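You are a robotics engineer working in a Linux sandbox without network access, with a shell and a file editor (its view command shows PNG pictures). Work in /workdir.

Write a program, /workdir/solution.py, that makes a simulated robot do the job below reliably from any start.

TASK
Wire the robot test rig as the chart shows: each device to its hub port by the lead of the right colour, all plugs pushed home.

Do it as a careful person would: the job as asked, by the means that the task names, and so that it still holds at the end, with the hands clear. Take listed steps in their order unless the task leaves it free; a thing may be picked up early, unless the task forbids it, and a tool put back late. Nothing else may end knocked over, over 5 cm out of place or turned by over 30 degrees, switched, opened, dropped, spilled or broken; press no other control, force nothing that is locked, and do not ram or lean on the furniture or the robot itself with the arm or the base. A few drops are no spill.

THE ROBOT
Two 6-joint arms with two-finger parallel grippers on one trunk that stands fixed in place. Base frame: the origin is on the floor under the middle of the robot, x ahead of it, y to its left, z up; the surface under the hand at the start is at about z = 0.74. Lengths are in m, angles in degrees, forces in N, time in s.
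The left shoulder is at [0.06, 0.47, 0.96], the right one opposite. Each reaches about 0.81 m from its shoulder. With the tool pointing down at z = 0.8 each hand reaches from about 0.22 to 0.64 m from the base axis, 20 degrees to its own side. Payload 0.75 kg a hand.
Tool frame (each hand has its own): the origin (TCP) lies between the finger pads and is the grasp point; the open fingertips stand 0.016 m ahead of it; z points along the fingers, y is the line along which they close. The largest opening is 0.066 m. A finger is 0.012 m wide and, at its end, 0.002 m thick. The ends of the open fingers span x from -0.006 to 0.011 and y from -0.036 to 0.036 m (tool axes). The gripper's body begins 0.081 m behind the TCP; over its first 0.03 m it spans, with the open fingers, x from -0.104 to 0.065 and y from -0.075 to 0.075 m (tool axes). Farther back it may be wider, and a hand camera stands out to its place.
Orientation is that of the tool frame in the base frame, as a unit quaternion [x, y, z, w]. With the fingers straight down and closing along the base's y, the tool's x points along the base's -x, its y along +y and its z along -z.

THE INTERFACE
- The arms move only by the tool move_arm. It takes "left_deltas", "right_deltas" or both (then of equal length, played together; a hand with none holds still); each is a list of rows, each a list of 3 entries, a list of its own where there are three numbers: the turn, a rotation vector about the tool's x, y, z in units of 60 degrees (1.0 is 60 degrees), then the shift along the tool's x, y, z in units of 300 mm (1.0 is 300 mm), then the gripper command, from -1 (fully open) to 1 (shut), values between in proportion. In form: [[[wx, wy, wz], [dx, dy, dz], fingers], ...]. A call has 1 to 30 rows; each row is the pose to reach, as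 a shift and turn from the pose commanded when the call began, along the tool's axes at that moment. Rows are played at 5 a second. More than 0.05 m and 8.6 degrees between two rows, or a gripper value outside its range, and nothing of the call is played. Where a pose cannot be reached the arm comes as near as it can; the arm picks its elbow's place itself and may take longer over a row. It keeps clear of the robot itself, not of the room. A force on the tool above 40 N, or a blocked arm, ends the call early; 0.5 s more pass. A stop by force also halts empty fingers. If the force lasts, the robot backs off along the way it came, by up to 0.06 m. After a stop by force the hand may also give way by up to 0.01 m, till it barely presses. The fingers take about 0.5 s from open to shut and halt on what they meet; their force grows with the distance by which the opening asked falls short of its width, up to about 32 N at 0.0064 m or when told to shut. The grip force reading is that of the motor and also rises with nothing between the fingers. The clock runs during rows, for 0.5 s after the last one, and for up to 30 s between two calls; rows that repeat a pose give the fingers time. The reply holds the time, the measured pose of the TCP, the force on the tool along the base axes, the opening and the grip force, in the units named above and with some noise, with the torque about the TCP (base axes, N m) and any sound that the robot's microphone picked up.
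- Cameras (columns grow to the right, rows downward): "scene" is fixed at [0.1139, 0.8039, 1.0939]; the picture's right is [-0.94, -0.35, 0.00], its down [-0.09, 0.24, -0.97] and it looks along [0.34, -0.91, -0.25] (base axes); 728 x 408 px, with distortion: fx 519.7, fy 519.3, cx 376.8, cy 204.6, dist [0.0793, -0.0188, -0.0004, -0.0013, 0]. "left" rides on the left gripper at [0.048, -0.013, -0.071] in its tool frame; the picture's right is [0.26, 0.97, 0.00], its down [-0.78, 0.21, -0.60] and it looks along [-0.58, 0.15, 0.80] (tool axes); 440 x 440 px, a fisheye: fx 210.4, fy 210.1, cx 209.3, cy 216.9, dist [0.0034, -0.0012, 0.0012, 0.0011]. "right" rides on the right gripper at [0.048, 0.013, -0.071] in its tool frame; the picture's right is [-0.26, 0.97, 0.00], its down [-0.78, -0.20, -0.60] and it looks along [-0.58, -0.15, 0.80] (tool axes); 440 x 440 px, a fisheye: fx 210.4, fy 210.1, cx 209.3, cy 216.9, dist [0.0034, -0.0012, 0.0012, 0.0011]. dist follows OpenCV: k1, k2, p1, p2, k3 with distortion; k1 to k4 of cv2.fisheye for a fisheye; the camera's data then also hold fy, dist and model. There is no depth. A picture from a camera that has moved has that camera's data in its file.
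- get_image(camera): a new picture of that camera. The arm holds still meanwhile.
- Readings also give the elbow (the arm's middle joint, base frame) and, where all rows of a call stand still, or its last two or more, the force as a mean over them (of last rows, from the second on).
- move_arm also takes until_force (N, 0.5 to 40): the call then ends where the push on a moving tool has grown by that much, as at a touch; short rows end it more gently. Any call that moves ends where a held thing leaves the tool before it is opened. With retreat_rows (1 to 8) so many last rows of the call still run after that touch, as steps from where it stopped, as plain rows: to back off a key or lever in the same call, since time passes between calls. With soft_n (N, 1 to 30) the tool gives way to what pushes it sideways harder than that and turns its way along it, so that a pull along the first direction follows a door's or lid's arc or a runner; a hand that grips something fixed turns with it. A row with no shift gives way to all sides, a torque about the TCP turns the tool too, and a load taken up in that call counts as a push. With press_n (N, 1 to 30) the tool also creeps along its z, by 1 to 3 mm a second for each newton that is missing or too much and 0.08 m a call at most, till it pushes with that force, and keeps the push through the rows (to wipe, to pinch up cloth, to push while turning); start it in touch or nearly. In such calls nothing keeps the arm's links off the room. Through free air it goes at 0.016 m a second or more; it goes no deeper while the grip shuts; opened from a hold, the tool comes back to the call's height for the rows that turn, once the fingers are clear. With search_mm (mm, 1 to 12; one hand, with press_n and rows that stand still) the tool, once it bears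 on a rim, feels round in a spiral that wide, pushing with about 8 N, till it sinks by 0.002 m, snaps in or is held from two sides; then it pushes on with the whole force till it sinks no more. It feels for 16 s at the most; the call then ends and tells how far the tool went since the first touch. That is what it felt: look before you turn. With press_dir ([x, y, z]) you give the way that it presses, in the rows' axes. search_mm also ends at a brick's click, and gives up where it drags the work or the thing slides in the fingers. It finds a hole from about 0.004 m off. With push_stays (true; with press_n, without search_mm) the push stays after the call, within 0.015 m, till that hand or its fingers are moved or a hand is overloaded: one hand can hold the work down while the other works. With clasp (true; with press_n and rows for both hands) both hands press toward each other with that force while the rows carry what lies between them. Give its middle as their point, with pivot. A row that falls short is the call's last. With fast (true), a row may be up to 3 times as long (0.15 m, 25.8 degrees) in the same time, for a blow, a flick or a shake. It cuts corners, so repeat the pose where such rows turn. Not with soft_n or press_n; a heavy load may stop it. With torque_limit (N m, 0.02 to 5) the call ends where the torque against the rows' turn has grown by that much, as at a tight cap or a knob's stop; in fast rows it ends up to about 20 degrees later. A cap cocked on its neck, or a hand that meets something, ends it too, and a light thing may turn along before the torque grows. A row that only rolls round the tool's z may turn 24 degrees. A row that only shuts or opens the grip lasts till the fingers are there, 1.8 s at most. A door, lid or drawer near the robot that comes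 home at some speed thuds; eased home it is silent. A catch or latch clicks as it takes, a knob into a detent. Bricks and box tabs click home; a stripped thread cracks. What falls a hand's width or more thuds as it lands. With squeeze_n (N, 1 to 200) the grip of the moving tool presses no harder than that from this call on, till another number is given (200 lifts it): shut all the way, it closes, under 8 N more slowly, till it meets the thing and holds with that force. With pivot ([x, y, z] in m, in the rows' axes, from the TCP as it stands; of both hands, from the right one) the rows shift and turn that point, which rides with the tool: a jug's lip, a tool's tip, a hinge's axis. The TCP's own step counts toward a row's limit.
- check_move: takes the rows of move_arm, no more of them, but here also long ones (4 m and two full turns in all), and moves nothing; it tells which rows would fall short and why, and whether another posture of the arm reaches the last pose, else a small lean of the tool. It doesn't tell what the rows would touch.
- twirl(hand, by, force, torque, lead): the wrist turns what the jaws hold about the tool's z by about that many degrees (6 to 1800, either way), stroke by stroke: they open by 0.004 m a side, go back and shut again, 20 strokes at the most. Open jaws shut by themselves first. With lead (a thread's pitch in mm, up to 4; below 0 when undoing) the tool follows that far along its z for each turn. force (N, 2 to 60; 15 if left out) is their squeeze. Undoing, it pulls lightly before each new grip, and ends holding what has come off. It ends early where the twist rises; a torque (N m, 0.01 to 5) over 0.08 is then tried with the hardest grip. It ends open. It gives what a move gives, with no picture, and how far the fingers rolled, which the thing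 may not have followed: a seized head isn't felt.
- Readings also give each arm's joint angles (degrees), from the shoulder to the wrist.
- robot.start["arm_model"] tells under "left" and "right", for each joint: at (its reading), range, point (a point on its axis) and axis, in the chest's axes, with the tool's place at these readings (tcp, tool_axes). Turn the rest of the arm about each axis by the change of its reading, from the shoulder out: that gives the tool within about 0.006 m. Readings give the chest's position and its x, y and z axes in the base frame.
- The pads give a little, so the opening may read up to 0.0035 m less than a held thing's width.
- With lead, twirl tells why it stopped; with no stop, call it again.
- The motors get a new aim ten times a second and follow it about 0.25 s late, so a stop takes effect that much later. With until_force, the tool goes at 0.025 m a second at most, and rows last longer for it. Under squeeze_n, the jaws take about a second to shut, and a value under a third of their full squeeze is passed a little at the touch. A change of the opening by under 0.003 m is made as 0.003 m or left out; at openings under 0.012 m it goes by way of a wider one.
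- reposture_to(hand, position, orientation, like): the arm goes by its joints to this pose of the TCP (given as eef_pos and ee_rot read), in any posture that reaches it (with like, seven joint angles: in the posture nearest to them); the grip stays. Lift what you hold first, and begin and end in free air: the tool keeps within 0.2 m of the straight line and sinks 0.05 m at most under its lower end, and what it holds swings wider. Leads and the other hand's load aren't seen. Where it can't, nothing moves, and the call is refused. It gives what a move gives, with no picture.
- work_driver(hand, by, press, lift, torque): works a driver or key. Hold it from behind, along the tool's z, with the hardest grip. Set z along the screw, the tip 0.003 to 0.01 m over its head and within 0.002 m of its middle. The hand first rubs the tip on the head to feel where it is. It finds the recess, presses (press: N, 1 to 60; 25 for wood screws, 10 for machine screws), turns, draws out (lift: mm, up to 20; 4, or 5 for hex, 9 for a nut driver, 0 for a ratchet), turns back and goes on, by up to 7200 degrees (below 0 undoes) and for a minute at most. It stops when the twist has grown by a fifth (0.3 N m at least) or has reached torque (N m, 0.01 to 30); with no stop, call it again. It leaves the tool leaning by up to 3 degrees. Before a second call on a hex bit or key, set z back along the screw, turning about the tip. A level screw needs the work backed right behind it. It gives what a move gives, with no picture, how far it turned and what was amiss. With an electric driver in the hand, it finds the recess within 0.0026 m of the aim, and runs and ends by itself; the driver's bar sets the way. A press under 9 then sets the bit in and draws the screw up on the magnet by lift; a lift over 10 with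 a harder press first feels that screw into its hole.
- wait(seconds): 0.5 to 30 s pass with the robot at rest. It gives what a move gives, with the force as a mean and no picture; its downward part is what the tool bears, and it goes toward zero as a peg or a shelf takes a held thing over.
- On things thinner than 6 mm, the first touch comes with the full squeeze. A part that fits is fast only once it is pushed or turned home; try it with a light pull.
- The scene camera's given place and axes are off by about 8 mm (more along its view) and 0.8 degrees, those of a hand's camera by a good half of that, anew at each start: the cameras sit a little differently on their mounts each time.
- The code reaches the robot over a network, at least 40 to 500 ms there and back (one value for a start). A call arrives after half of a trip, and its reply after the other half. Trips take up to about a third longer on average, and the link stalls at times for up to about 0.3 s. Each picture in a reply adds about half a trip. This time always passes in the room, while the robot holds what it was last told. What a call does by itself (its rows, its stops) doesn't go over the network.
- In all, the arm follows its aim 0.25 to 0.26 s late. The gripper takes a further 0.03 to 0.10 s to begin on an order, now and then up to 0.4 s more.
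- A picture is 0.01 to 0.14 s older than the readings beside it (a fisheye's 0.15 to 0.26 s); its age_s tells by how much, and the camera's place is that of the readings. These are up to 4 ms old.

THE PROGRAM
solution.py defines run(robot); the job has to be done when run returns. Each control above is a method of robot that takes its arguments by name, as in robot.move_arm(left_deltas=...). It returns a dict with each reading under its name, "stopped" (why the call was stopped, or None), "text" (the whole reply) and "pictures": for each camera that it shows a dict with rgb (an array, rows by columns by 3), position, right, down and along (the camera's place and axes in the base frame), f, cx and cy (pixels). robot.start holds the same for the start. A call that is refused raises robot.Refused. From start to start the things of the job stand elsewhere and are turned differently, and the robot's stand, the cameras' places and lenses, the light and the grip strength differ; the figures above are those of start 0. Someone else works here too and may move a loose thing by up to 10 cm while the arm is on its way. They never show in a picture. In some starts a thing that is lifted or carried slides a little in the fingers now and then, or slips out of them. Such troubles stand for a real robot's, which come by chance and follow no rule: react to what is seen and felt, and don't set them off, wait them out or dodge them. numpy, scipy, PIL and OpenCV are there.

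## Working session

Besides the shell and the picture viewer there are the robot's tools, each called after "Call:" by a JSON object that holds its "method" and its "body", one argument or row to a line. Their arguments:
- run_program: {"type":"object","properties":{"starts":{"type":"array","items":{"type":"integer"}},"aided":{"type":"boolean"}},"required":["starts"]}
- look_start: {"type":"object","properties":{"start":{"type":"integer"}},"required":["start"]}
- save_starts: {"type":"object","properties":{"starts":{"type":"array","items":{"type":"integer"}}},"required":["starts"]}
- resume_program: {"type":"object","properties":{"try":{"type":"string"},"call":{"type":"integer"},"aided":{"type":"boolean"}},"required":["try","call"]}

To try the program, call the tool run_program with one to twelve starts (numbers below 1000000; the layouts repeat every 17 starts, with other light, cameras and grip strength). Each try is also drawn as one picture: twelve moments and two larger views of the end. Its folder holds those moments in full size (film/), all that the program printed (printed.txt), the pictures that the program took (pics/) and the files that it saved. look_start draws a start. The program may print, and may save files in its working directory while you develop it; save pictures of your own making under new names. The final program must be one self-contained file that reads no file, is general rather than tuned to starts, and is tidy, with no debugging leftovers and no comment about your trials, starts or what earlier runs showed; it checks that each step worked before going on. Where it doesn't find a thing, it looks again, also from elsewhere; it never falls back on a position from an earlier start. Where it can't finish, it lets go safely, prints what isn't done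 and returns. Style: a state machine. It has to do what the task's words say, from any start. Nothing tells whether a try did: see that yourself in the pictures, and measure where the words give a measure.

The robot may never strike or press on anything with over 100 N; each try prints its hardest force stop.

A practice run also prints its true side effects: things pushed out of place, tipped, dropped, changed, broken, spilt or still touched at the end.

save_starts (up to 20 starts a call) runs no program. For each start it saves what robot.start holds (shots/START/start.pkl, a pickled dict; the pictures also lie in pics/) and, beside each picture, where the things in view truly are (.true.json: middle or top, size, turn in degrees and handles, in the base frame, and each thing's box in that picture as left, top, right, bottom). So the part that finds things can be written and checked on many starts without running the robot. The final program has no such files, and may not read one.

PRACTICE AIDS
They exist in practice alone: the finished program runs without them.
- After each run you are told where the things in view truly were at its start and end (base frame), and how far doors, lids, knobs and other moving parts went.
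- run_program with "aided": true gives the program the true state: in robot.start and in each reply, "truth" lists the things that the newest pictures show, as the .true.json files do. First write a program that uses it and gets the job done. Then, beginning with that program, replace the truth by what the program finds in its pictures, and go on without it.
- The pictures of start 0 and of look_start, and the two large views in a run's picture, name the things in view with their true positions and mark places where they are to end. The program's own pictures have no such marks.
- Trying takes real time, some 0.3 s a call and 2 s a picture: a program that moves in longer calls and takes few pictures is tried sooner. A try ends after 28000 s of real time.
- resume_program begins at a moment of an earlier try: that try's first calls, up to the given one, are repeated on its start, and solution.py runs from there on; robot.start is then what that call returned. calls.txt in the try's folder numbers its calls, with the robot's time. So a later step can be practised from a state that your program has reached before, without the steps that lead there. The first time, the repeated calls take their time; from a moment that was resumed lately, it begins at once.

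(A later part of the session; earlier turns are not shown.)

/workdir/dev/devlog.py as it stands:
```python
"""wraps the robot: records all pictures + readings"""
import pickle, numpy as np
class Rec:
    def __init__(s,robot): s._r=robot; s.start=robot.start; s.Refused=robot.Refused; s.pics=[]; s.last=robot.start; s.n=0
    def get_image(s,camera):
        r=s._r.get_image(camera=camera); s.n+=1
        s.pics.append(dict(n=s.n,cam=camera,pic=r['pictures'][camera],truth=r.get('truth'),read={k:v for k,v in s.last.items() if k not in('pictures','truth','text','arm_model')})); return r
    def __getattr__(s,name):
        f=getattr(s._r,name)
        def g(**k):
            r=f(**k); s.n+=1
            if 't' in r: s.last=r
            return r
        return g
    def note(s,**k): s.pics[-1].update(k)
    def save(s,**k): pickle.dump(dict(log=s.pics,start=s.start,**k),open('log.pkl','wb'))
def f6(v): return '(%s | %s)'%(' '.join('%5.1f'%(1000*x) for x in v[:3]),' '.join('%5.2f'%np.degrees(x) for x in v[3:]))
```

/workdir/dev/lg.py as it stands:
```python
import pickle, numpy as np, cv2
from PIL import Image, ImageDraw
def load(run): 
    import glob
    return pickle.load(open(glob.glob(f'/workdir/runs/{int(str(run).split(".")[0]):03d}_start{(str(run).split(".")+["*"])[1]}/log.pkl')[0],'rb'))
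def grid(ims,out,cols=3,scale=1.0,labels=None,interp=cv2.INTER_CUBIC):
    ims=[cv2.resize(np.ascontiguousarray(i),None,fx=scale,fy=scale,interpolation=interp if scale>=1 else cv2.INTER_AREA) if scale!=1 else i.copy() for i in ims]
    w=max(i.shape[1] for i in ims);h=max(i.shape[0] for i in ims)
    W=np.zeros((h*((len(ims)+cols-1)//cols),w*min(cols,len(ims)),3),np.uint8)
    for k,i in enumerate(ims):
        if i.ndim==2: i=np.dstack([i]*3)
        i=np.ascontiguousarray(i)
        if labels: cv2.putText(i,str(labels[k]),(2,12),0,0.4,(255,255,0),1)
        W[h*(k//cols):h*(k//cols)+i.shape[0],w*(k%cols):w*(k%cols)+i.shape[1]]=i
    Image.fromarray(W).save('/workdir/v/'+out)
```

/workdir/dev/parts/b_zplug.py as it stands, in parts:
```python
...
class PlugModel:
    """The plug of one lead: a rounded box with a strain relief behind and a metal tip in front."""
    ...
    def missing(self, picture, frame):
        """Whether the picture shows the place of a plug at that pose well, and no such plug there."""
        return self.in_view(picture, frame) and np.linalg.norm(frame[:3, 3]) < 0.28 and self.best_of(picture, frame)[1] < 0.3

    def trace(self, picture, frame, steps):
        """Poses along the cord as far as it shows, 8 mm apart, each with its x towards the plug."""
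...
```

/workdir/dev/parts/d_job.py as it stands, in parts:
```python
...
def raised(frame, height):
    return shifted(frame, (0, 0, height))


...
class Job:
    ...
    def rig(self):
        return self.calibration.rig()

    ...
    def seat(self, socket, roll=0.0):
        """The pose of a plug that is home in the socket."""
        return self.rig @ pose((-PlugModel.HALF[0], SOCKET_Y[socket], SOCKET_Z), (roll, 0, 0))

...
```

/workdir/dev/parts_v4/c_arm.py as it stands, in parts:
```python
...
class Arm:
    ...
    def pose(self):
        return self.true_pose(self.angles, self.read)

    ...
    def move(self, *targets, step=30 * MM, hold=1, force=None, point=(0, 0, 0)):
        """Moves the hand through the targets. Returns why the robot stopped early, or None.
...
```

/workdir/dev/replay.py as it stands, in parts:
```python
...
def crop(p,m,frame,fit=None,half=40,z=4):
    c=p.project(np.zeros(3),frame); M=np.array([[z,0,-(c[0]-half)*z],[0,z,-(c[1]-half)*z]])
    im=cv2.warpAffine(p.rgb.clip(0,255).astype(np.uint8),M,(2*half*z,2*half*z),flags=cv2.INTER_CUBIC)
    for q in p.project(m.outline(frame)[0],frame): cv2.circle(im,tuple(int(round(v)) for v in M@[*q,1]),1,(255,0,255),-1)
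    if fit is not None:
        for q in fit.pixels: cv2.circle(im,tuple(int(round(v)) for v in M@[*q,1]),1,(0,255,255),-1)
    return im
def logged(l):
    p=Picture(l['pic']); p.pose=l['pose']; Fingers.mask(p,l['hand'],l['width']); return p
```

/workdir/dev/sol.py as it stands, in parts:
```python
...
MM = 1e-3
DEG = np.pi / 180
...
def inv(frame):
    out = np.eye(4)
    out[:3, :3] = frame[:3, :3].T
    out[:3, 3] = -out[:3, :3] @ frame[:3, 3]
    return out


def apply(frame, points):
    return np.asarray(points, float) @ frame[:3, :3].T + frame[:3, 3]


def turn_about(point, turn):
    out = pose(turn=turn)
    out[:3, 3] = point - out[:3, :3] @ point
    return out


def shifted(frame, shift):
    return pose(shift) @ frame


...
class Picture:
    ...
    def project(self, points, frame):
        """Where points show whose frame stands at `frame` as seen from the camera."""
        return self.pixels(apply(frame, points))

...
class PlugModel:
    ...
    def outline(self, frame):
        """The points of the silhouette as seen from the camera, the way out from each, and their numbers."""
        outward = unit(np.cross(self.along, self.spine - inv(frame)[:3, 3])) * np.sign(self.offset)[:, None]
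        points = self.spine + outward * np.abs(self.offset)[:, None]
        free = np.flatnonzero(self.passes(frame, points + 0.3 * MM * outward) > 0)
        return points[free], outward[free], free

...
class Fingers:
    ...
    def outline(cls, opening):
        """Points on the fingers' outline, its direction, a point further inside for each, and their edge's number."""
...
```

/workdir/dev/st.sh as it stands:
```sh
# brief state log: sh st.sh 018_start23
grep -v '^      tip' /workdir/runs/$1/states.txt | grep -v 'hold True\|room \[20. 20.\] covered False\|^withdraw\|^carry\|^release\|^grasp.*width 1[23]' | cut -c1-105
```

View /workdir/v/a.png

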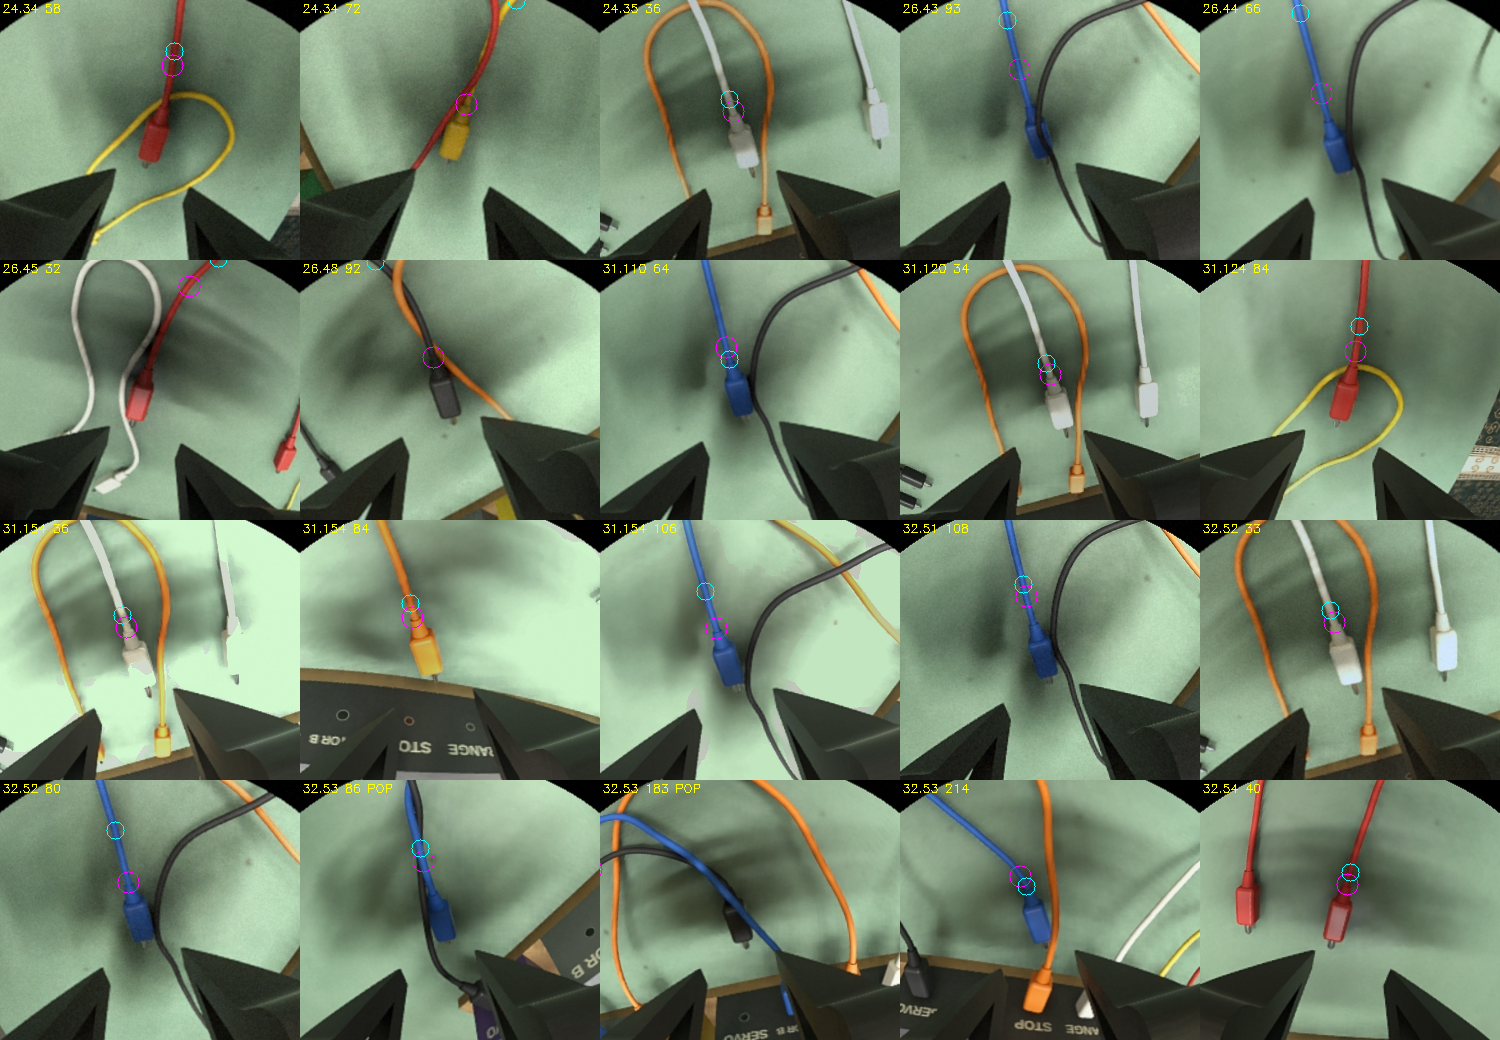

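```bash
cd /workdir/dev; awk 'length>131 {print FNR": "$0}' sol.py
```

```text
574:         points = np.stack(np.meshgrid(np.arange(-6, 7, 3) * MM, np.outer([1, -1], across), [0]), axis=-1).reshape(2, len(across), -1, 3)
973:             eased = turn_about(target[:3, 3] + pull * inward, np.cross([0, 0, 1], inward) * min(4 * pull, 15 * DEG)) @ shifted(target, pull * inward)
1295:         return apply(inv(self.seat(self.socket, self.plan.roll)) @ self.arm.pose @ self.held, self.plug.tip) - [PlugModel.HALF[0], 0, 0]
1359:         places = itertools.product(self.rig[0, 3] - np.array([0.07, 0.18]) - 0.02 * (count % 3), np.arange(-0.5, 0.55, 0.11) + 0.04 * (count % 2))
1389:                 if self.plug.missing(self.view, inv(self.view.pose) @ plug) or not self.plug.trace(self.view, inv(self.view.pose) @ plug, 3):
1412:         arm.move(raised(arm.pose, (plug @ self.plan.grip)[2, 3] - arm.pose[2, 3]), step=2 * MM, hold=2, force=np.array([0, 0, -4.0]))
```

```bash
cd /workdir/dev; python - <<'EOF'
def rep(p,pairs):
    s=open(p).read()
    for a,b in pairs:
        assert s.count(a)==1,a
        s=s.replace(a,b)
    open(p,'w').write(s)
rep('parts/b_zplug.py',[('''        points = np.stack(np.meshgrid(np.arange(-6, 7, 3) * MM, np.outer([1, -1], across), [0]), axis=-1).reshape(2, len(across), -1, 3)
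        points = apply(inv(frame) @ hold, points) * [1, 1, 0] - [0, 0, 3 * MM]
''','''        points = np.stack(np.meshgrid(np.arange(-6, 7, 3) * MM, np.outer([1, -1], across), [0]), axis=-1)
        points = apply(inv(frame) @ hold, points.reshape(2, len(across), -1, 3)) * [1, 1, 0] - [0, 0, 3 * MM]
''')])
rep('parts/c_arm.py',[('''            eased = turn_about(target[:3, 3] + pull * inward, np.cross([0, 0, 1], inward) * min(4 * pull, 15 * DEG)) @ shifted(target, pull * inward)
''','''            nearer = shifted(target, pull * inward)
            eased = turn_about(nearer[:3, 3], np.cross([0, 0, 1], inward) * min(4 * pull, 15 * DEG)) @ nearer
''')])
rep('parts/d_job.py',[('''        return apply(inv(self.seat(self.socket, self.plan.roll)) @ self.arm.pose @ self.held, self.plug.tip) - [PlugModel.HALF[0], 0, 0]
''','''        plug = inv(self.seat(self.socket, self.plan.roll)) @ self.arm.pose @ self.held
        return apply(plug, self.plug.tip) - [PlugModel.HALF[0], 0, 0]
'''),('''        places = itertools.product(self.rig[0, 3] - np.array([0.07, 0.18]) - 0.02 * (count % 3), np.arange(-0.5, 0.55, 0.11) + 0.04 * (count % 2))
''','''        ahead = self.rig[0, 3] - np.array([0.07, 0.18]) - 0.02 * (count % 3)
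        places = itertools.product(ahead, np.arange(-0.5, 0.55, 0.11) + 0.04 * (count % 2))
'''),('''                if self.plug.missing(self.view, inv(self.view.pose) @ plug) or not self.plug.trace(self.view, inv(self.view.pose) @ plug, 3):
''','''                expected = inv(self.view.pose) @ plug
                if self.plug.missing(self.view, expected) or not self.plug.trace(self.view, expected, 3):
'''),('''        arm.move(raised(arm.pose, (plug @ self.plan.grip)[2, 3] - arm.pose[2, 3]), step=2 * MM, hold=2, force=np.array([0, 0, -4.0]))
''','''        stroke = (plug @ self.plan.grip)[2, 3] - arm.pose[2, 3]
        arm.move(raised(arm.pose, stroke), step=2 * MM, hold=2, force=np.array([0, 0, -4.0]))
''')])
EOF
sh build.sh; python -c "import sol"; cp -r parts parts_v5
```

```text
(no output)
```

Call:
{"method": "run_program", "body": {
  "starts": [74,75,76,77,78,79,80,81,82,83,84,85],
  "aided": true
}}

```text
start 74: the program ran to its end; ended at 1020 s after 522 calls; force stops 0; side effects: none; picture: runs/037_start74/film.png
truly, at the start (base frame, m): red lead middle [0.389, 0.204, 0.744]; red plug middle [0.501, 0.213, 0.747], turned -99.0 degrees; red plug middle [0.482, 0.154, 0.747], turned -100.0 degrees; yellow lead middle [0.36, 0.265, 0.744]; yellow plug middle [0.433, 0.344, 0.747], turned -57.0 degrees; yellow plug middle [0.466, 0.292, 0.747], turned -62.0 degrees; white lead middle [0.349, 0.105, 0.743]; white plug middle [0.46, 0.102, 0.747], turned -108.0 degrees; white plug middle [0.441, 0.043, 0.747], turned -108.0 degrees; orange lead middle [0.393, -0.056, 0.743]; orange plug middle [0.495, -0.015, 0.747], turned -85.0 degrees; orange plug middle [0.501, -0.077, 0.747], turned -85.0 degrees; blue lead middle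 [0.405, -0.301, 0.743]; blue plug middle [0.512, -0.285, 0.747], turned -98.0 degrees; blue plug middle [0.504, -0.346, 0.747], turned -98.0 degrees; black lead middle [0.404, -0.212, 0.743]
truly, at the end (base frame, m): red lead middle [0.464, 0.197, 0.769]; red plug middle [0.525, 0.334, 0.778], turned -86.0 degrees; red plug middle [0.525, 0.1, 0.778], turned -91.0 degrees; yellow lead middle [0.456, 0.173, 0.777]; yellow plug middle [0.525, 0.255, 0.778], turned -90.0 degrees; yellow plug middle [0.525, 0.061, 0.778], turned -92.0 degrees; white lead middle [0.428, 0.096, 0.759]; white plug middle [0.527, 0.175, 0.778], turned -90.0 degrees; white plug middle [0.527, 0.02, 0.778], turned -91.0 degrees; orange lead middle [0.428, -0.098, 0.759]; orange plug middle [0.527, -0.021, 0.778], turned -89.0 degrees; orange plug middle [0.527, -0.175, 0.778], turned -90.0 degrees; blue lead middle [0.433, -0.158, 0.761]; blue plug middle [0.525, -0.061, 0.778], turned -89.0 degrees; blue plug middle [0.525, -0.255, 0.778], turned -90.0 degrees; black lead middle [0.441, -0.218, 0.762]
filled 12 real 595 s t 1019.3 {'grasp': 21, 'set_down': 8, 'enter': 12, 'push': 12, 'inspect': 1} pops 0

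start 75: the program ran to its end; ended at 937 s after 542 calls; force stops 0; side effects: none; picture: runs/037_start75/film.png
truly, at the start (base frame, m): red lead middle [0.389, 0.201, 0.743]; red plug middle [0.495, 0.176, 0.747], turned -120.0 degrees; red plug middle [0.465, 0.122, 0.747], turned -120.0 degrees; yellow lead middle [0.333, 0.356, 0.743]; yellow plug middle [0.44, 0.338, 0.747], turned -116.0 degrees; yellow plug middle [0.412, 0.282, 0.747], turned -116.0 degrees; white lead middle [0.36, 0.001, 0.743]; white plug middle [0.462, 0.045, 0.747], turned -83.0 degrees; white plug middle [0.469, -0.017, 0.747], turned -83.0 degrees; orange lead middle [0.323, -0.172, 0.745]; orange plug middle [0.412, -0.102, 0.747], turned -69.0 degrees; orange plug middle [0.427, -0.154, 0.747], turned -63.0 degrees; blue lead middle [0.266, -0.308, 0.743]; blue plug middle [0.375, -0.313, 0.747], turned -109.0 degrees; blue plug middle [0.355, -0.371, 0.747], turned -109.0 degrees; black lead middle [0.378, -0.244, 0.744]
truly, at the end (base frame, m): red lead middle [0.441, 0.167, 0.762]; red plug middle [0.525, 0.285, 0.778], turned -89.0 degrees; red plug middle [0.525, 0.05, 0.778], turned -91.0 degrees; yellow lead middle [0.433, 0.108, 0.761]; yellow plug middle [0.525, 0.205, 0.778], turned -91.0 degrees; yellow plug middle [0.524, 0.011, 0.778], turned -93.0 degrees; white lead middle [0.428, 0.048, 0.759]; white plug middle [0.527, 0.125, 0.778], turned -90.0 degrees; white plug middle [0.527, -0.03, 0.778], turned -92.0 degrees; orange lead middle [0.428, -0.148, 0.761]; blue lead middle [0.432, -0.207, 0.764]; blue plug middle [0.525, -0.305, 0.778], turned -90.0 degrees; black lead middle [0.444, -0.262, 0.763]; black plug middle [0.525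, -0.385, 0.778], turned -163.0 degrees
filled 12 real 605 s t 936.9 {'grasp': 20, 'set_down': 8, 'enter': 12, 'push': 12, 'search': 3, 'tug': 1, 'inspect': 1} pops 0

start 76: the program ran to its end; ended at 917 s after 534 calls; force stops 0; side effects: none; picture: runs/037_start76/film.png
truly, at the start (base frame, m): red lead middle [0.351, 0.205, 0.743]; red plug middle [0.442, 0.265, 0.747], turned -74.0 degrees; red plug middle [0.459, 0.205, 0.747], turned -73.0 degrees; yellow lead middle [0.348, 0.31, 0.743]; yellow plug middle [0.415, 0.395, 0.747], turned -55.0 degrees; yellow plug middle [0.451, 0.345, 0.747], turned -55.0 degrees; white lead middle [0.265, 0.152, 0.744]; white plug middle [0.375, 0.157, 0.747], turned -105.0 degrees; white plug middle [0.361, 0.095, 0.747], turned -105.0 degrees; orange lead middle [0.336, -0.045, 0.743]; orange plug middle [0.406, 0.038, 0.747], turned -53.0 degrees; orange plug middle [0.443, -0.011, 0.747], turned -53.0 degrees; blue lead middle [0.297, -0.274, 0.743]; blue plug middle [0.403, -0.252, 0.747], turned -95.0 degrees; blue plug middle [0.397, -0.314, 0.747], turned -95.0 degrees; black lead middle [0.25, -0.17, 0.743]
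truly, at the end (base frame, m): red lead middle [0.391, 0.267, 0.763]; red plug middle [0.475, 0.385, 0.778], turned -90.0 degrees; red plug middle [0.475, 0.15, 0.778], turned -90.0 degrees; yellow lead middle [0.383, 0.207, 0.762]; yellow plug middle [0.475, 0.305, 0.778], turned -90.0 degrees; yellow plug middle [0.475, 0.11, 0.778], turned -90.0 degrees; white lead middle [0.378, 0.148, 0.759]; white plug middle [0.477, 0.225, 0.778], turned -90.0 degrees; white plug middle [0.477, 0.07, 0.778], turned -90.0 degrees; orange lead middle [0.378, -0.044, 0.759]; orange plug middle [0.477, 0.03, 0.778], turned -90.0 degrees; orange plug middle [0.477, -0.125, 0.778], turned -90.0 degrees; blue lead middle [0.382, -0.109, 0.762]; blue plug middle [0.474, -0.011, 0.778], turned -88.0 degrees; blue plug middle [0.475, -0.205, 0.778], turned -90.0 degrees; black lead middle [0.391, -0.168, 0.762]
filled 12 real 591 s t 916.7 {'search': 2, 'grasp': 21, 'set_down': 9, 'tug': 2, 'enter': 12, 'push': 12, 'inspect': 1} pops 0

start 77: the program ran to its end; ended at 858 s after 545 calls; force stops 0; side effects: none; picture: runs/037_start77/film.png
truly, at the start (base frame, m): red lead middle [0.325, 0.195, 0.743]; red plug middle [0.425, 0.238, 0.747], turned -84.0 degrees; red plug middle [0.432, 0.176, 0.747], turned -84.0 degrees; yellow lead middle [0.357, 0.334, 0.743]; yellow plug middle [0.458, 0.376, 0.747], turned -84.0 degrees; yellow plug middle [0.464, 0.314, 0.747], turned -84.0 degrees; white lead middle [0.32, 0.106, 0.743]; white plug middle [0.43, 0.112, 0.747], turned -104.0 degrees; white plug middle [0.416, 0.051, 0.747], turned -104.0 degrees; orange lead middle [0.267, -0.023, 0.743]; orange plug middle [0.373, -0.054, 0.747], turned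 -123.0 degrees; orange plug middle [0.339, -0.106, 0.747], turned -123.0 degrees; blue lead middle [0.313, -0.299, 0.744]; blue plug middle [0.416, -0.262, 0.747], turned -86.0 degrees; blue plug middle [0.419, -0.324, 0.747], turned -87.0 degrees; black lead middle [0.354, -0.234, 0.743]
truly, at the end (base frame, m): red lead middle [0.391, 0.217, 0.762]; red plug middle [0.475, 0.335, 0.778], turned -90.0 degrees; red plug middle [0.475, 0.1, 0.778], turned -91.0 degrees; yellow lead middle [0.383, 0.158, 0.761]; yellow plug middle [0.475, 0.255, 0.778], turned -90.0 degrees; yellow plug middle [0.475, 0.06, 0.778], turned -92.0 degrees; white lead middle [0.378, 0.098, 0.759]; white plug middle [0.477, 0.175, 0.778], turned -90.0 degrees; white plug middle [0.477, 0.02, 0.778], turned -91.0 degrees; orange lead middle [0.378, -0.098, 0.759]; orange plug middle [0.477, -0.02, 0.778], turned -89.0 degrees; orange plug middle [0.477, -0.175, 0.778], turned -90.0 degrees; blue lead middle [0.383, -0.159, 0.761]; blue plug middle [0.474, -0.061, 0.778], turned -88.0 degrees; blue plug middle [0.475, -0.255, 0.778], turned -90.0 degrees; black lead middle [0.391, -0.218, 0.762]
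filled 12 real 561 s t 857.7 {'grasp': 22, 'set_down': 10, 'enter': 12, 'push': 12, 'search': 1, 'tug': 2, 'inspect': 1} pops 0

start 78: the program ran to its end; ended at 827 s after 540 calls; force stops 0; side effects: none; picture: runs/037_start78/film.png
truly, at the start (base frame, m): red lead middle [0.27, 0.223, 0.743]; red plug middle [0.371, 0.264, 0.747], turned -85.0 degrees; red plug middle [0.376, 0.202, 0.747], turned -85.0 degrees; yellow lead middle [0.358, 0.417, 0.743]; yellow plug middle [0.465, 0.399, 0.747], turned -116.0 degrees; yellow plug middle [0.438, 0.343, 0.747], turned -116.0 degrees; white lead middle [0.397, 0.198, 0.743]; white plug middle [0.498, 0.243, 0.747], turned -83.0 degrees; white plug middle [0.506, 0.181, 0.747], turned -83.0 degrees; orange lead middle [0.346, -0.075, 0.744]; orange plug middle [0.418, 0.014, 0.747], turned -54.0 degrees; orange plug middle [0.446, -0.039, 0.747], turned -52.0 degrees; blue lead middle [0.394, -0.365, 0.743]; blue plug middle [0.458, -0.278, 0.747], turned -53.0 degrees; blue plug middle [0.496, -0.327, 0.747], turned -53.0 degrees; black lead middle [0.335, -0.152, 0.744]
truly, at the end (base frame, m): red lead middle [0.441, 0.267, 0.762]; red plug middle [0.525, 0.385, 0.778], turned -90.0 degrees; red plug middle [0.525, 0.15, 0.778], turned -90.0 degrees; yellow lead middle [0.433, 0.208, 0.762]; yellow plug middle [0.525, 0.305, 0.778], turned -90.0 degrees; yellow plug middle [0.525, 0.11, 0.778], turned -90.0 degrees; white lead middle [0.428, 0.147, 0.759]; white plug middle [0.527, 0.225, 0.778], turned -90.0 degrees; white plug middle [0.527, 0.07, 0.778], turned -90.0 degrees; orange lead middle [0.447, -0.048, 0.761]; orange plug middle [0.527, 0.03, 0.778], turned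 -89.0 degrees; orange plug middle [0.527, -0.125, 0.778], turned -90.0 degrees; blue lead middle [0.432, -0.11, 0.762]; blue plug middle [0.524, -0.011, 0.778], turned -87.0 degrees; blue plug middle [0.524, -0.205, 0.778], turned -89.0 degrees; black lead middle [0.443, -0.159, 0.761]
filled 12 real 567 s t 827.4 {'grasp': 21, 'set_down': 9, 'enter': 12, 'push': 12, 'tug': 1, 'inspect': 1} pops 0

start 79: the program ran to its end; ended at 1205 s after 606 calls; force stops 0; side effects: none; picture: runs/037_start79/film.png
truly, at the start (base frame, m): red lead middle [0.264, 0.128, 0.743]; red plug middle [0.365, 0.169, 0.747], turned -85.0 degrees; red plug middle [0.371, 0.107, 0.747], turned -85.0 degrees; yellow lead middle [0.397, 0.263, 0.743]; yellow plug middle [0.482, 0.331, 0.747], turned -68.0 degrees; yellow plug middle [0.505, 0.273, 0.747], turned -68.0 degrees; white lead middle [0.358, 0.084, 0.743]; white plug middle [0.471, 0.107, 0.747], turned -120.0 degrees; white plug middle [0.44, 0.053, 0.747], turned -120.0 degrees; orange lead middle [0.403, -0.197, 0.743]; orange plug middle [0.474, -0.112, 0.747], turned -56.0 degrees; orange plug middle [0.509, -0.164, 0.747], turned -56.0 degrees; blue lead middle [0.405, -0.424, 0.743]; blue plug middle [0.505, -0.381, 0.747], turned -83.0 degrees; blue plug middle [0.512, -0.442, 0.747], turned -83.0 degrees; black lead middle [0.32, -0.319, 0.743]
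truly, at the end (base frame, m): red lead middle [0.442, 0.167, 0.759]; red plug middle [0.525, 0.285, 0.778], turned -90.0 degrees; red plug middle [0.524, 0.05, 0.777], turned -90.0 degrees; yellow lead middle [0.433, 0.108, 0.76]; yellow plug middle [0.525, 0.205, 0.778], turned -90.0 degrees; yellow plug middle [0.524, 0.011, 0.778], turned -92.0 degrees; white lead middle [0.436, 0.027, 0.762]; white plug middle [0.527, 0.125, 0.778], turned -90.0 degrees; white plug middle [0.527, -0.03, 0.778], turned -91.0 degrees; orange lead middle [0.428, -0.148, 0.759]; orange plug middle [0.527, -0.07, 0.778], turned -89.0 degrees; orange plug middle [0.527, -0.225, 0.778], turned -90.0 degrees; blue lead middle [0.432, -0.208, 0.762]; blue plug middle [0.525, -0.11, 0.778], turned -89.0 degrees; blue plug middle [0.525, -0.305, 0.778], turned -90.0 degrees; black lead middle [0.441, -0.267, 0.763]
filled 12 real 685 s t 1204.3 {'grasp': 22, 'set_down': 10, 'tug': 2, 'enter': 15, 'push': 15, 'straighten': 2, 'inspect': 1} pops 0

start 80: the program ran to its end; ended at 1045 s after 602 calls; force stops 0; side effects: none; picture: runs/037_start80/film.png
truly, at the start (base frame, m): red lead middle [0.255, 0.247, 0.743]; red plug middle [0.353, 0.295, 0.747], turned -81.0 degrees; red plug middle [0.363, 0.234, 0.747], turned -81.0 degrees; yellow lead middle [0.331, 0.373, 0.743]; yellow plug middle [0.439, 0.388, 0.747], turned -98.0 degrees; yellow plug middle [0.43, 0.327, 0.747], turned -98.0 degrees; white lead middle [0.316, 0.055, 0.744]; white plug middle [0.397, 0.129, 0.747], turned -64.0 degrees; white plug middle [0.426, 0.074, 0.747], turned -65.0 degrees; orange lead middle [0.251, -0.013, 0.743]; orange plug middle [0.336, 0.058, 0.747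], turned -68.0 degrees; orange plug middle [0.361, 0.002, 0.747], turned -65.0 degrees; blue lead middle [0.302, -0.314, 0.743]; blue plug middle [0.381, -0.24, 0.747], turned -63.0 degrees; blue plug middle [0.409, -0.295, 0.747], turned -63.0 degrees; black lead middle [0.282, -0.069, 0.745]
truly, at the end (base frame, m): red lead middle [0.391, 0.267, 0.763]; red plug middle [0.475, 0.385, 0.778], turned -90.0 degrees; red plug middle [0.475, 0.15, 0.778], turned -90.0 degrees; yellow lead middle [0.383, 0.207, 0.762]; yellow plug middle [0.475, 0.305, 0.778], turned -90.0 degrees; yellow plug middle [0.475, 0.11, 0.778], turned -90.0 degrees; white lead middle [0.379, 0.147, 0.758]; white plug middle [0.477, 0.225, 0.778], turned -90.0 degrees; white plug middle [0.477, 0.07, 0.778], turned -90.0 degrees; orange lead middle [0.378, -0.048, 0.759]; orange plug middle [0.477, 0.03, 0.778], turned -90.0 degrees; orange plug middle [0.477, -0.125, 0.778], turned -90.0 degrees; blue lead middle [0.383, -0.108, 0.762]; blue plug middle [0.475, -0.011, 0.778], turned -88.0 degrees; blue plug middle [0.475, -0.205, 0.778], turned -90.0 degrees; black lead middle [0.391, -0.167, 0.762]
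filled 12 real 665 s t 1044.5 {'grasp': 24, 'set_down': 11, 'enter': 12, 'push': 12, 'tug': 3, 'search': 2, 'inspect': 1} pops 0

start 81: the program ran to its end; ended at 922 s after 560 calls; force stops 0; side effects: none; picture: runs/037_start81/film.png
truly, at the start (base frame, m): red lead middle [0.306, 0.3, 0.743]; red plug middle [0.4, 0.354, 0.747], turned -77.0 degrees; red plug middle [0.415, 0.294, 0.747], turned -77.0 degrees; yellow lead middle [0.275, 0.427, 0.743]; yellow plug middle [0.38, 0.452, 0.747], turned -93.0 degrees; yellow plug middle [0.377, 0.391, 0.747], turned -93.0 degrees; white lead middle [0.339, 0.192, 0.743]; white plug middle [0.442, 0.233, 0.747], turned -85.0 degrees; white plug middle [0.447, 0.171, 0.747], turned -85.0 degrees; orange lead middle [0.372, 0.008, 0.743]; orange plug middle [0.451, 0.085, 0.747], turned -62.0 degrees; orange plug middle [0.48, 0.031, 0.747], turned -62.0 degrees; blue lead middle [0.279, -0.243, 0.743]; blue plug middle [0.383, -0.211, 0.747], turned -90.0 degrees; blue plug middle [0.383, -0.273, 0.747], turned -90.0 degrees; black lead middle [0.336, -0.12, 0.743]
truly, at the end (base frame, m): red lead middle [0.441, 0.317, 0.763]; red plug middle [0.525, 0.435, 0.778], turned -90.0 degrees; red plug middle [0.525, 0.2, 0.778], turned -90.0 degrees; yellow lead middle [0.433, 0.257, 0.762]; yellow plug middle [0.525, 0.355, 0.778], turned -90.0 degrees; yellow plug middle [0.525, 0.16, 0.778], turned -90.0 degrees; white lead middle [0.428, 0.197, 0.759]; white plug middle [0.527, 0.275, 0.778], turned -90.0 degrees; white plug middle [0.527, 0.12, 0.778], turned -90.0 degrees; orange lead middle [0.428, 0.003, 0.759]; orange plug middle [0.527, 0.08, 0.778], turned -90.0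 degrees; orange plug middle [0.527, -0.075, 0.778], turned -90.0 degrees; blue lead middle [0.432, -0.059, 0.764]; blue plug middle [0.524, 0.039, 0.778], turned -86.0 degrees; blue plug middle [0.524, -0.155, 0.778], turned -89.0 degrees; black lead middle [0.441, -0.117, 0.763]
filled 12 real 635 s t 921.7 {'search': 3, 'grasp': 19, 'set_down': 7, 'enter': 12, 'push': 12, 'inspect': 1} pops 0

start 82: the program ran to its end; ended at 1033 s after 609 calls; force stops 0; side effects: none; picture: runs/037_start82/film.png
truly, at the start (base frame, m): red lead middle [0.35, 0.166, 0.743]; red plug middle [0.458, 0.158, 0.747], turned -111.0 degrees; red plug middle [0.437, 0.1, 0.747], turned -111.0 degrees; yellow lead middle [0.398, 0.359, 0.743]; yellow plug middle [0.5, 0.322, 0.747], turned -126.0 degrees; yellow plug middle [0.463, 0.272, 0.747], turned -126.0 degrees; white lead middle [0.357, -0.053, 0.743]; white plug middle [0.447, 0.012, 0.747], turned -70.0 degrees; white plug middle [0.468, -0.046, 0.747], turned -70.0 degrees; orange lead middle [0.386, -0.178, 0.749]; orange plug middle [0.472, -0.112, 0.747], turned -67.0 degrees; orange plug middle [0.496, -0.17, 0.747], turned -67.0 degrees; blue lead middle [0.401, -0.426, 0.743]; blue plug middle [0.477, -0.348, 0.747], turned -61.0 degrees; blue plug middle [0.507, -0.402, 0.747], turned -61.0 degrees; black lead middle [0.317, -0.216, 0.743]
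truly, at the end (base frame, m): red lead middle [0.441, 0.169, 0.761]; red plug middle [0.525, 0.285, 0.778], turned -90.0 degrees; red plug middle [0.525, 0.051, 0.778], turned -92.0 degrees; yellow lead middle [0.433, 0.111, 0.76]; yellow plug middle [0.525, 0.205, 0.778], turned -90.0 degrees; yellow plug middle [0.524, 0.011, 0.778], turned -93.0 degrees; white lead middle [0.428, 0.048, 0.759]; white plug middle [0.527, 0.125, 0.778], turned -90.0 degrees; white plug middle [0.527, -0.03, 0.778], turned -91.0 degrees; orange lead middle [0.43, -0.157, 0.761]; orange plug middle [0.527, -0.07, 0.778], turned -90.0 degrees; orange plug middle [0.527, -0.225, 0.778], turned -90.0 degrees; blue lead middle [0.432, -0.208, 0.766]; blue plug middle [0.524, -0.111, 0.778], turned -88.0 degrees; blue plug middle [0.525, -0.305, 0.778], turned -90.0 degrees; black lead middle [0.441, -0.267, 0.766]
filled 12 real 664 s t 1032.9 {'grasp': 24, 'set_down': 13, 'tug': 4, 'enter': 12, 'push': 12, 'inspect': 1} pops 0

start 83: the program ran to its end; ended at 1050 s after 589 calls; force stops 1, the hardest at 40 N; side effects: none; picture: runs/037_start83/film.png
truly, at the start (base frame, m): red lead middle [0.322, 0.325, 0.743]; red plug middle [0.426, 0.356, 0.747], turned -90.0 degrees; red plug middle [0.426, 0.294, 0.747], turned -90.0 degrees; yellow lead middle [0.34, 0.414, 0.743]; yellow plug middle [0.437, 0.462, 0.747], turned -80.0 degrees; yellow plug middle [0.448, 0.401, 0.747], turned -80.0 degrees; white lead middle [0.37, 0.2, 0.743]; white plug middle [0.476, 0.233, 0.747], turned -89.0 degrees; white plug middle [0.477, 0.171, 0.747], turned -89.0 degrees; orange lead middle [0.36, 0.079, 0.743]; orange plug middle [0.471, 0.082, 0.747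], turned -105.0 degrees; orange plug middle [0.455, 0.022, 0.747], turned -105.0 degrees; blue lead middle [0.29, -0.24, 0.743]; blue plug middle [0.374, -0.17, 0.747], turned -67.0 degrees; blue plug middle [0.398, -0.227, 0.747], turned -67.0 degrees; black lead middle [0.32, -0.078, 0.743]
truly, at the end (base frame, m): red lead middle [0.441, 0.318, 0.762]; red plug middle [0.525, 0.435, 0.778], turned -90.0 degrees; red plug middle [0.525, 0.2, 0.778], turned -91.0 degrees; yellow lead middle [0.433, 0.257, 0.762]; yellow plug middle [0.525, 0.355, 0.778], turned -90.0 degrees; yellow plug middle [0.524, 0.16, 0.778], turned -91.0 degrees; white lead middle [0.428, 0.198, 0.759]; white plug middle [0.527, 0.275, 0.778], turned -90.0 degrees; white plug middle [0.527, 0.12, 0.778], turned -91.0 degrees; orange lead middle [0.428, 0.002, 0.759]; orange plug middle [0.527, 0.08, 0.778], turned -90.0 degrees; orange plug middle [0.527, -0.075, 0.778], turned -91.0 degrees; blue lead middle [0.432, -0.057, 0.763]; blue plug middle [0.524, 0.039, 0.778], turned -87.0 degrees; blue plug middle [0.525, -0.155, 0.778], turned -90.0 degrees; black lead middle [0.441, -0.116, 0.763]
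filled 12 real 650 s t 1050.1 {'grasp': 23, 'set_down': 10, 'enter': 12, 'push': 12, 'tug': 2, 'search': 1, 'inspect': 1} pops 0

start 84: the program ran to its end; ended at 781 s after 507 calls; force stops 0; side effects: none; picture: runs/037_start84/film.png
truly, at the start (base frame, m): red lead middle [0.256, 0.055, 0.742]; red plug middle [0.329, 0.135, 0.747], turned -59.0 degrees; red plug middle [0.361, 0.082, 0.747], turned -59.0 degrees; yellow lead middle [0.276, 0.297, 0.743]; yellow plug middle [0.368, 0.355, 0.747], turned -74.0 degrees; yellow plug middle [0.385, 0.296, 0.747], turned -74.0 degrees; white lead middle [0.322, 0.082, 0.747]; white plug middle [0.435, 0.078, 0.747], turned -114.0 degrees; white plug middle [0.409, 0.021, 0.747], turned -114.0 degrees; orange lead middle [0.369, -0.046, 0.743]; orange plug middle [0.479, -0.056, 0.747], turned -111.0 degrees; orange plug middle [0.457, -0.114, 0.747], turned -111.0 degrees; blue lead middle [0.399, -0.436, 0.743]; blue plug middle [0.476, -0.359, 0.747], turned -62.0 degrees; blue plug middle [0.505, -0.413, 0.747], turned -62.0 degrees; black lead middle [0.341, -0.251, 0.743]
truly, at the end (base frame, m): red lead middle [0.442, 0.218, 0.759]; red plug middle [0.525, 0.335, 0.778], turned -90.0 degrees; red plug middle [0.525, 0.1, 0.778], turned -90.0 degrees; yellow lead middle [0.433, 0.157, 0.762]; yellow plug middle [0.525, 0.255, 0.778], turned -90.0 degrees; yellow plug middle [0.525, 0.06, 0.778], turned -90.0 degrees; white lead middle [0.428, 0.092, 0.761]; white plug middle [0.527, 0.175, 0.778], turned -90.0 degrees; white plug middle [0.527, 0.02, 0.778], turned -90.0 degrees; orange lead middle [0.428, -0.097, 0.759]; orange plug middle [0.527, -0.175, 0.778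], turned -90.0 degrees; blue lead middle [0.433, -0.157, 0.761]; blue plug middle [0.525, -0.06, 0.778], turned -90.0 degrees; blue plug middle [0.525, -0.255, 0.778], turned -90.0 degrees; black lead middle [0.442, -0.216, 0.762]; black plug middle [0.525, -0.1, 0.778], turned -90.0 degrees
filled 12 real 537 s t 781.1 {'grasp': 20, 'set_down': 8, 'tug': 2, 'enter': 12, 'push': 12, 'inspect': 1} pops 0

start 85: the program ran to its end; ended at 862 s after 562 calls; force stops 0; side effects: none; picture: runs/037_start85/film.png
truly, at the start (base frame, m): red lead middle [0.261, 0.168, 0.744]; red plug middle [0.342, 0.242, 0.747], turned -62.0 degrees; red plug middle [0.367, 0.186, 0.747], turned -65.0 degrees; yellow lead middle [0.331, 0.235, 0.743]; yellow plug middle [0.414, 0.305, 0.747], turned -66.0 degrees; yellow plug middle [0.439, 0.249, 0.747], turned -67.0 degrees; white lead middle [0.261, 0.042, 0.744]; white plug middle [0.345, 0.111, 0.747], turned -66.0 degrees; white plug middle [0.372, 0.056, 0.747], turned -70.0 degrees; orange lead middle [0.261, -0.036, 0.743]; orange plug middle [0.371, -0.054, 0.747], turned -116.0 degrees; orange plug middle [0.344, -0.11, 0.747], turned -116.0 degrees; blue lead middle [0.284, -0.368, 0.743]; blue plug middle [0.374, -0.307, 0.747], turned -73.0 degrees; blue plug middle [0.393, -0.367, 0.747], turned -73.0 degrees; black lead middle [0.28, -0.184, 0.743]
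truly, at the end (base frame, m): red lead middle [0.391, 0.217, 0.761]; red plug middle [0.475, 0.335, 0.778], turned -90.0 degrees; red plug middle [0.475, 0.1, 0.778], turned -90.0 degrees; yellow lead middle [0.383, 0.157, 0.762]; yellow plug middle [0.475, 0.255, 0.778], turned -90.0 degrees; yellow plug middle [0.475, 0.06, 0.778], turned -90.0 degrees; white lead middle [0.378, 0.097, 0.759]; white plug middle [0.477, 0.175, 0.778], turned -90.0 degrees; white plug middle [0.477, 0.02, 0.778], turned -90.0 degrees; orange lead middle [0.261, -0.036, 0.743]; orange plug middle [0.371, -0.054, 0.747], turned -116.0 degrees; orange plug middle [0.344, -0.11, 0.747], turned -116.0 degrees; blue lead middle [0.382, -0.157, 0.763]; blue plug middle [0.475, -0.06, 0.778], turned -90.0 degrees; blue plug middle [0.475, -0.255, 0.778], turned -90.0 degrees; black lead middle [0.392, -0.217, 0.76]
Not done: the orange lead is not plugged in at both ends.
filled 10 real 628 s t 862.5 {'grasp': 20, 'set_down': 10, 'search': 1, 'enter': 12, 'push': 12, 'straighten': 2, 'tug': 22, 'inspect': 1} pops 0
```

```bash
cd /workdir/dev; sh st.sh 037_start85 | grep -v '^enter\|^push\|snap' | grep -n -A2 'choose.*orange' | head -30; grep '^survey' ../runs/037_start85/states.txt | cut -c1-500; grep -B3 -A2 'stopped' ../runs/037_start83/states.txt | cut -c1-130
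```

```text
45:choose [c309-309 p66-65] orange -> None lane -5 at [498.5 303.8] -171
46-approach [c309-311 p66-66] 
47-tug [c311-311 p67-66] width 65.8
48:choose [c311-311 p67-66] orange -> None lane -5 at [498.5 303.8] -171
49-approach [c311-313 p67-67] 
50-tug [c313-313 p68-67] width 65.8
51:choose [c313-313 p68-67] orange -> None lane -5 at [498.5 303.8] -171
52-approach [c313-315 p68-68] 
53-tug [c315-315 p69-68] width 65.8
54:choose [c315-315 p69-68] orange -> None lane -5 at [498.5 303.8] -171
55-approach [c315-317 p69-69] 
56-tug [c317-317 p70-69] width 65.8
57:choose [c317-317 p70-69] orange -> None lane -5 at [498.5 303.8] -171
58-approach [c317-319 p70-70] 
59-tug [c319-319 p71-70] width 65.8
60:choose [c319-319 p71-70] orange -> None lane -5 at [498.5 303.8] -171
61-approach [c319-321 p71-71] 
62-tug [c321-321 p72-71] width 65.8
63:choose [c321-321 p72-71] orange -> None lane -5 at [498.5 303.8] -171
64-approach [c321-323 p72-72] 
65-tug [c323-323 p73-72] width 65.8
66:choose [c323-323 p73-72] orange -> None lane -5 at [498.5 303.8] -171
67-approach [c323-325 p73-73] 
68-tug [c325-325 p74-73] width 65.8
69:choose [c325-325 p74-73] orange -> None lane -5 at [498.5 303.8] -171
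70-approach [c325-327 p74-74] 
71-tug [c327-327 p75-74] width 65.8
72:choose [c327-327 p75-74] orange -> None lane -5 at [498.5 303.8] -171
73-approach [c327-329 p75-75] 
74-tug [c329-329 p76-75] width 65.8
survey [c0-44 p0-19] [490.7   7.5 738.6]{'red': ['[364.6 189.7] 26', '[336.3 246.6] 27'], 'yellow': ['[436.4 254.2] 25', '[410.  307.9] 25'], 'white': ['[367.2  58.3] 20', '[340.9 112.9] 26'], 'orange': ['[372.3 -47.4] -25', '[ 345.4 -104.2] -26'], 'blue': ['[ 376.5 -302.9] 19', '[ 400.5 -359.6] 17'], 'black': ['[ 389.  -149.9] -1', '[ 387.1 -212.4] -1']}
approach [c529-531 p101-101] left pitch 15 roll 0 cost 1 at [389.8 351.5] 66 sock 1
      room [20. 10.] covered False
grasp [c531-531 p102-101] width 35.9
    ! 538 stopped in row 1 (left hand): the force on the tool passed its limit a None [-2.   0.3  5.1]
tug [c531-539 p102-101] width 3.0
set_down [c539-541 p102-101] at [334.1 331.4] 35
```

```bash
cd /workdir/dev; sh st.sh 037_start85 | grep -v '^enter\|^push\|snap' | sed -n '36,47p'; python - <<'EOF'
from replay import *
L=load('37.85'); ims=[];lab=[]
for i,l in enumerate(L['log'][:68]):
    f=(l.get('found') or {}).get('orange')
    if f: print(i,l['tag'],[(x[:2,3]*1000).round() for x in f])
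    if f and any(x[1,3]>.2 for x in f) or i==66:
        p=logged(l); T=[x for x in f if x[1,3]>.2] if f else []; T=T[0] if T else l['target']
        im=p.rgb.clip(0,255).astype(np.uint8).copy()
        for q in p.project(PlugModel('orange').outline(inv(p.pose)@T)[0],inv(p.pose)@T): cv2.circle(im,tuple(q.round().astype(int).tolist()),0,(255,0,255),-1)
        ims.append(im); lab.append(i)
grid(ims[:3],'a.png',cols=3,labels=lab,scale=1.2)
EOF
```

```text
approach [c241-243 p55-55] left pitch 15 roll 0 cost 1 at [407.3 175.2] 43 sock 2
choose [c266-266 p59-58] red -> 6 lane -inf at [367.5 245.8] 24
approach [c266-268 p59-59] left pitch 15 roll 0 cost 1 at [367.8 245.9] 23 sock 6
choose [c291-291 p63-62] red -> 0 lane -inf at [323.  327.2] 39
approach [c291-295 p63-64] left pitch 15 roll 0 cost 1 at [327.3 321.6] 74 sock 0
      room [20. 10.] covered False
grasp [c295-295 p65-64] width 36.0
tug [c295-303 p65-64] width 3.2
set_down [c303-305 p65-64] at [362.3 273.7] 35
choose [c309-309 p66-65] orange -> None lane -5 at [498.5 303.8] -171
approach [c309-311 p66-66] 
tug [c311-311 p67-66] width 65.8
40 search [array([371., -46.])]
54 release [array([371., -48.])]
62 release [array([371., -48.])]
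65 withdraw [array([498., 304.])]
```

View /workdir/v/a.png

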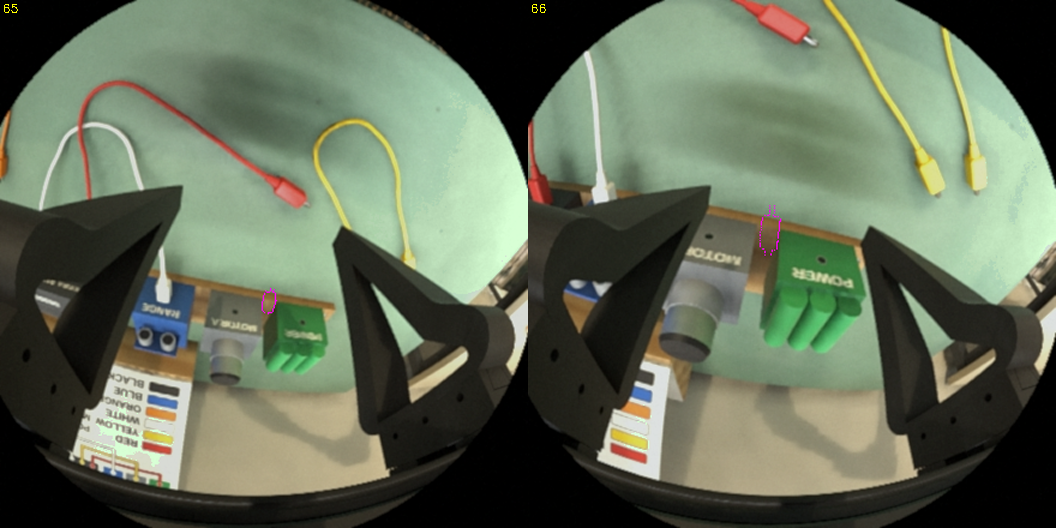

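```bash
cd /workdir/dev; cat > t_phantom.py <<'EOF'
from replay import *
import glob,os,re,sys
np.set_printoptions(precision=0,suppress=True,linewidth=200)
ims=[];lab=[];N=0;V=[]
for d in sorted(glob.glob('/workdir/runs/0[2-9][0-9]_start*')):
    n,st=os.path.basename(d).split('_start'); n=int(n)
    if n<int(sys.argv[1]) or not os.path.exists(d+'/log.pkl'): continue
    L=load('%d.%s'%(n,st)); txt=open(d+'/states.txt').read()
    V.append((max(collections.Counter(re.findall(r'choose .*\] (\w+) ->',txt)).values()),'%d.%s'%(n,st)))
    for i,l in enumerate(L['log']):
        for c,fs in (l.get('found') or {}).items():
            for T in fs:
                N+=1; loc=apply(inv(l['rig']),T[:3,3])
                tr=[np.linalg.norm(np.array(t['centre'][:2])-T[:2,3]) for t in l['truth'] or [] if t['name']==c+' plug']
                if min(tr+[1])>.03 and (c!='black' or loc[0]>-.003) or loc[0]>-.003 and abs(loc[1])<.39:
                    print(n,st,i,l['tag'],c,loc*1000,np.array(tr)*1000)
                    p=logged(l); ims.append(crop(p,PlugModel(c),inv(p.pose)@T,None,45,2)); lab.append('%d.%s %d %s'%(n,st,i,c))
print(N,sorted(V)[::-1][:12]); grid(ims[:32],'a.png',cols=8,labels=lab[:32])
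EOF
python t_phantom.py 26 | tail -40
```

```text
31 154 36 withdraw yellow [-50. -63.   7.] [516. 453.]
31 154 36 withdraw yellow [-27.  -6.   7.] [464. 400.]
31 154 37 search yellow [-26.  -6.   7.] [464. 401.]
31 154 38 search yellow [-50. -64.   7.] [516. 454.]
31 154 38 search yellow [-27.  -6.   7.] [463. 400.]
31 154 39 search yellow [-25.  -6.   7.] [464. 401.]
31 154 39 search yellow [-48. -64.   7.] [517. 454.]
31 154 62 search yellow [-28. -15.   7.] [479. 462.]
31 154 70 search yellow [-23. -20.   7.] [485. 468.]
31 154 76 search yellow [-27. -15.   7.] [479. 463.]
31 154 77 search yellow [-28. -15.   7.] [478. 462.]
31 154 86 search yellow [-99. -16.   7.] [472. 462.]
31 154 87 search yellow [-99. -16.   7.] [472. 463.]
31 154 117 search white [-106. -242.    7.] [419. 276.]
36 65 30 withdraw white [-151. -237.    7.] [307. 257.]
37 85 65 withdraw orange [ 10. 297.   7.] [380. 442.]
5556 [(20, '37.85'), (19, '32.53'), (13, '33.59'), (11, '33.57'), (10, '32.55'), (9, '36.73'), (9, '32.54'), (8, '37.82'), (7, '34.59'), (7, '33.56'), (7, '32.52'), (7, '32.51')]
```

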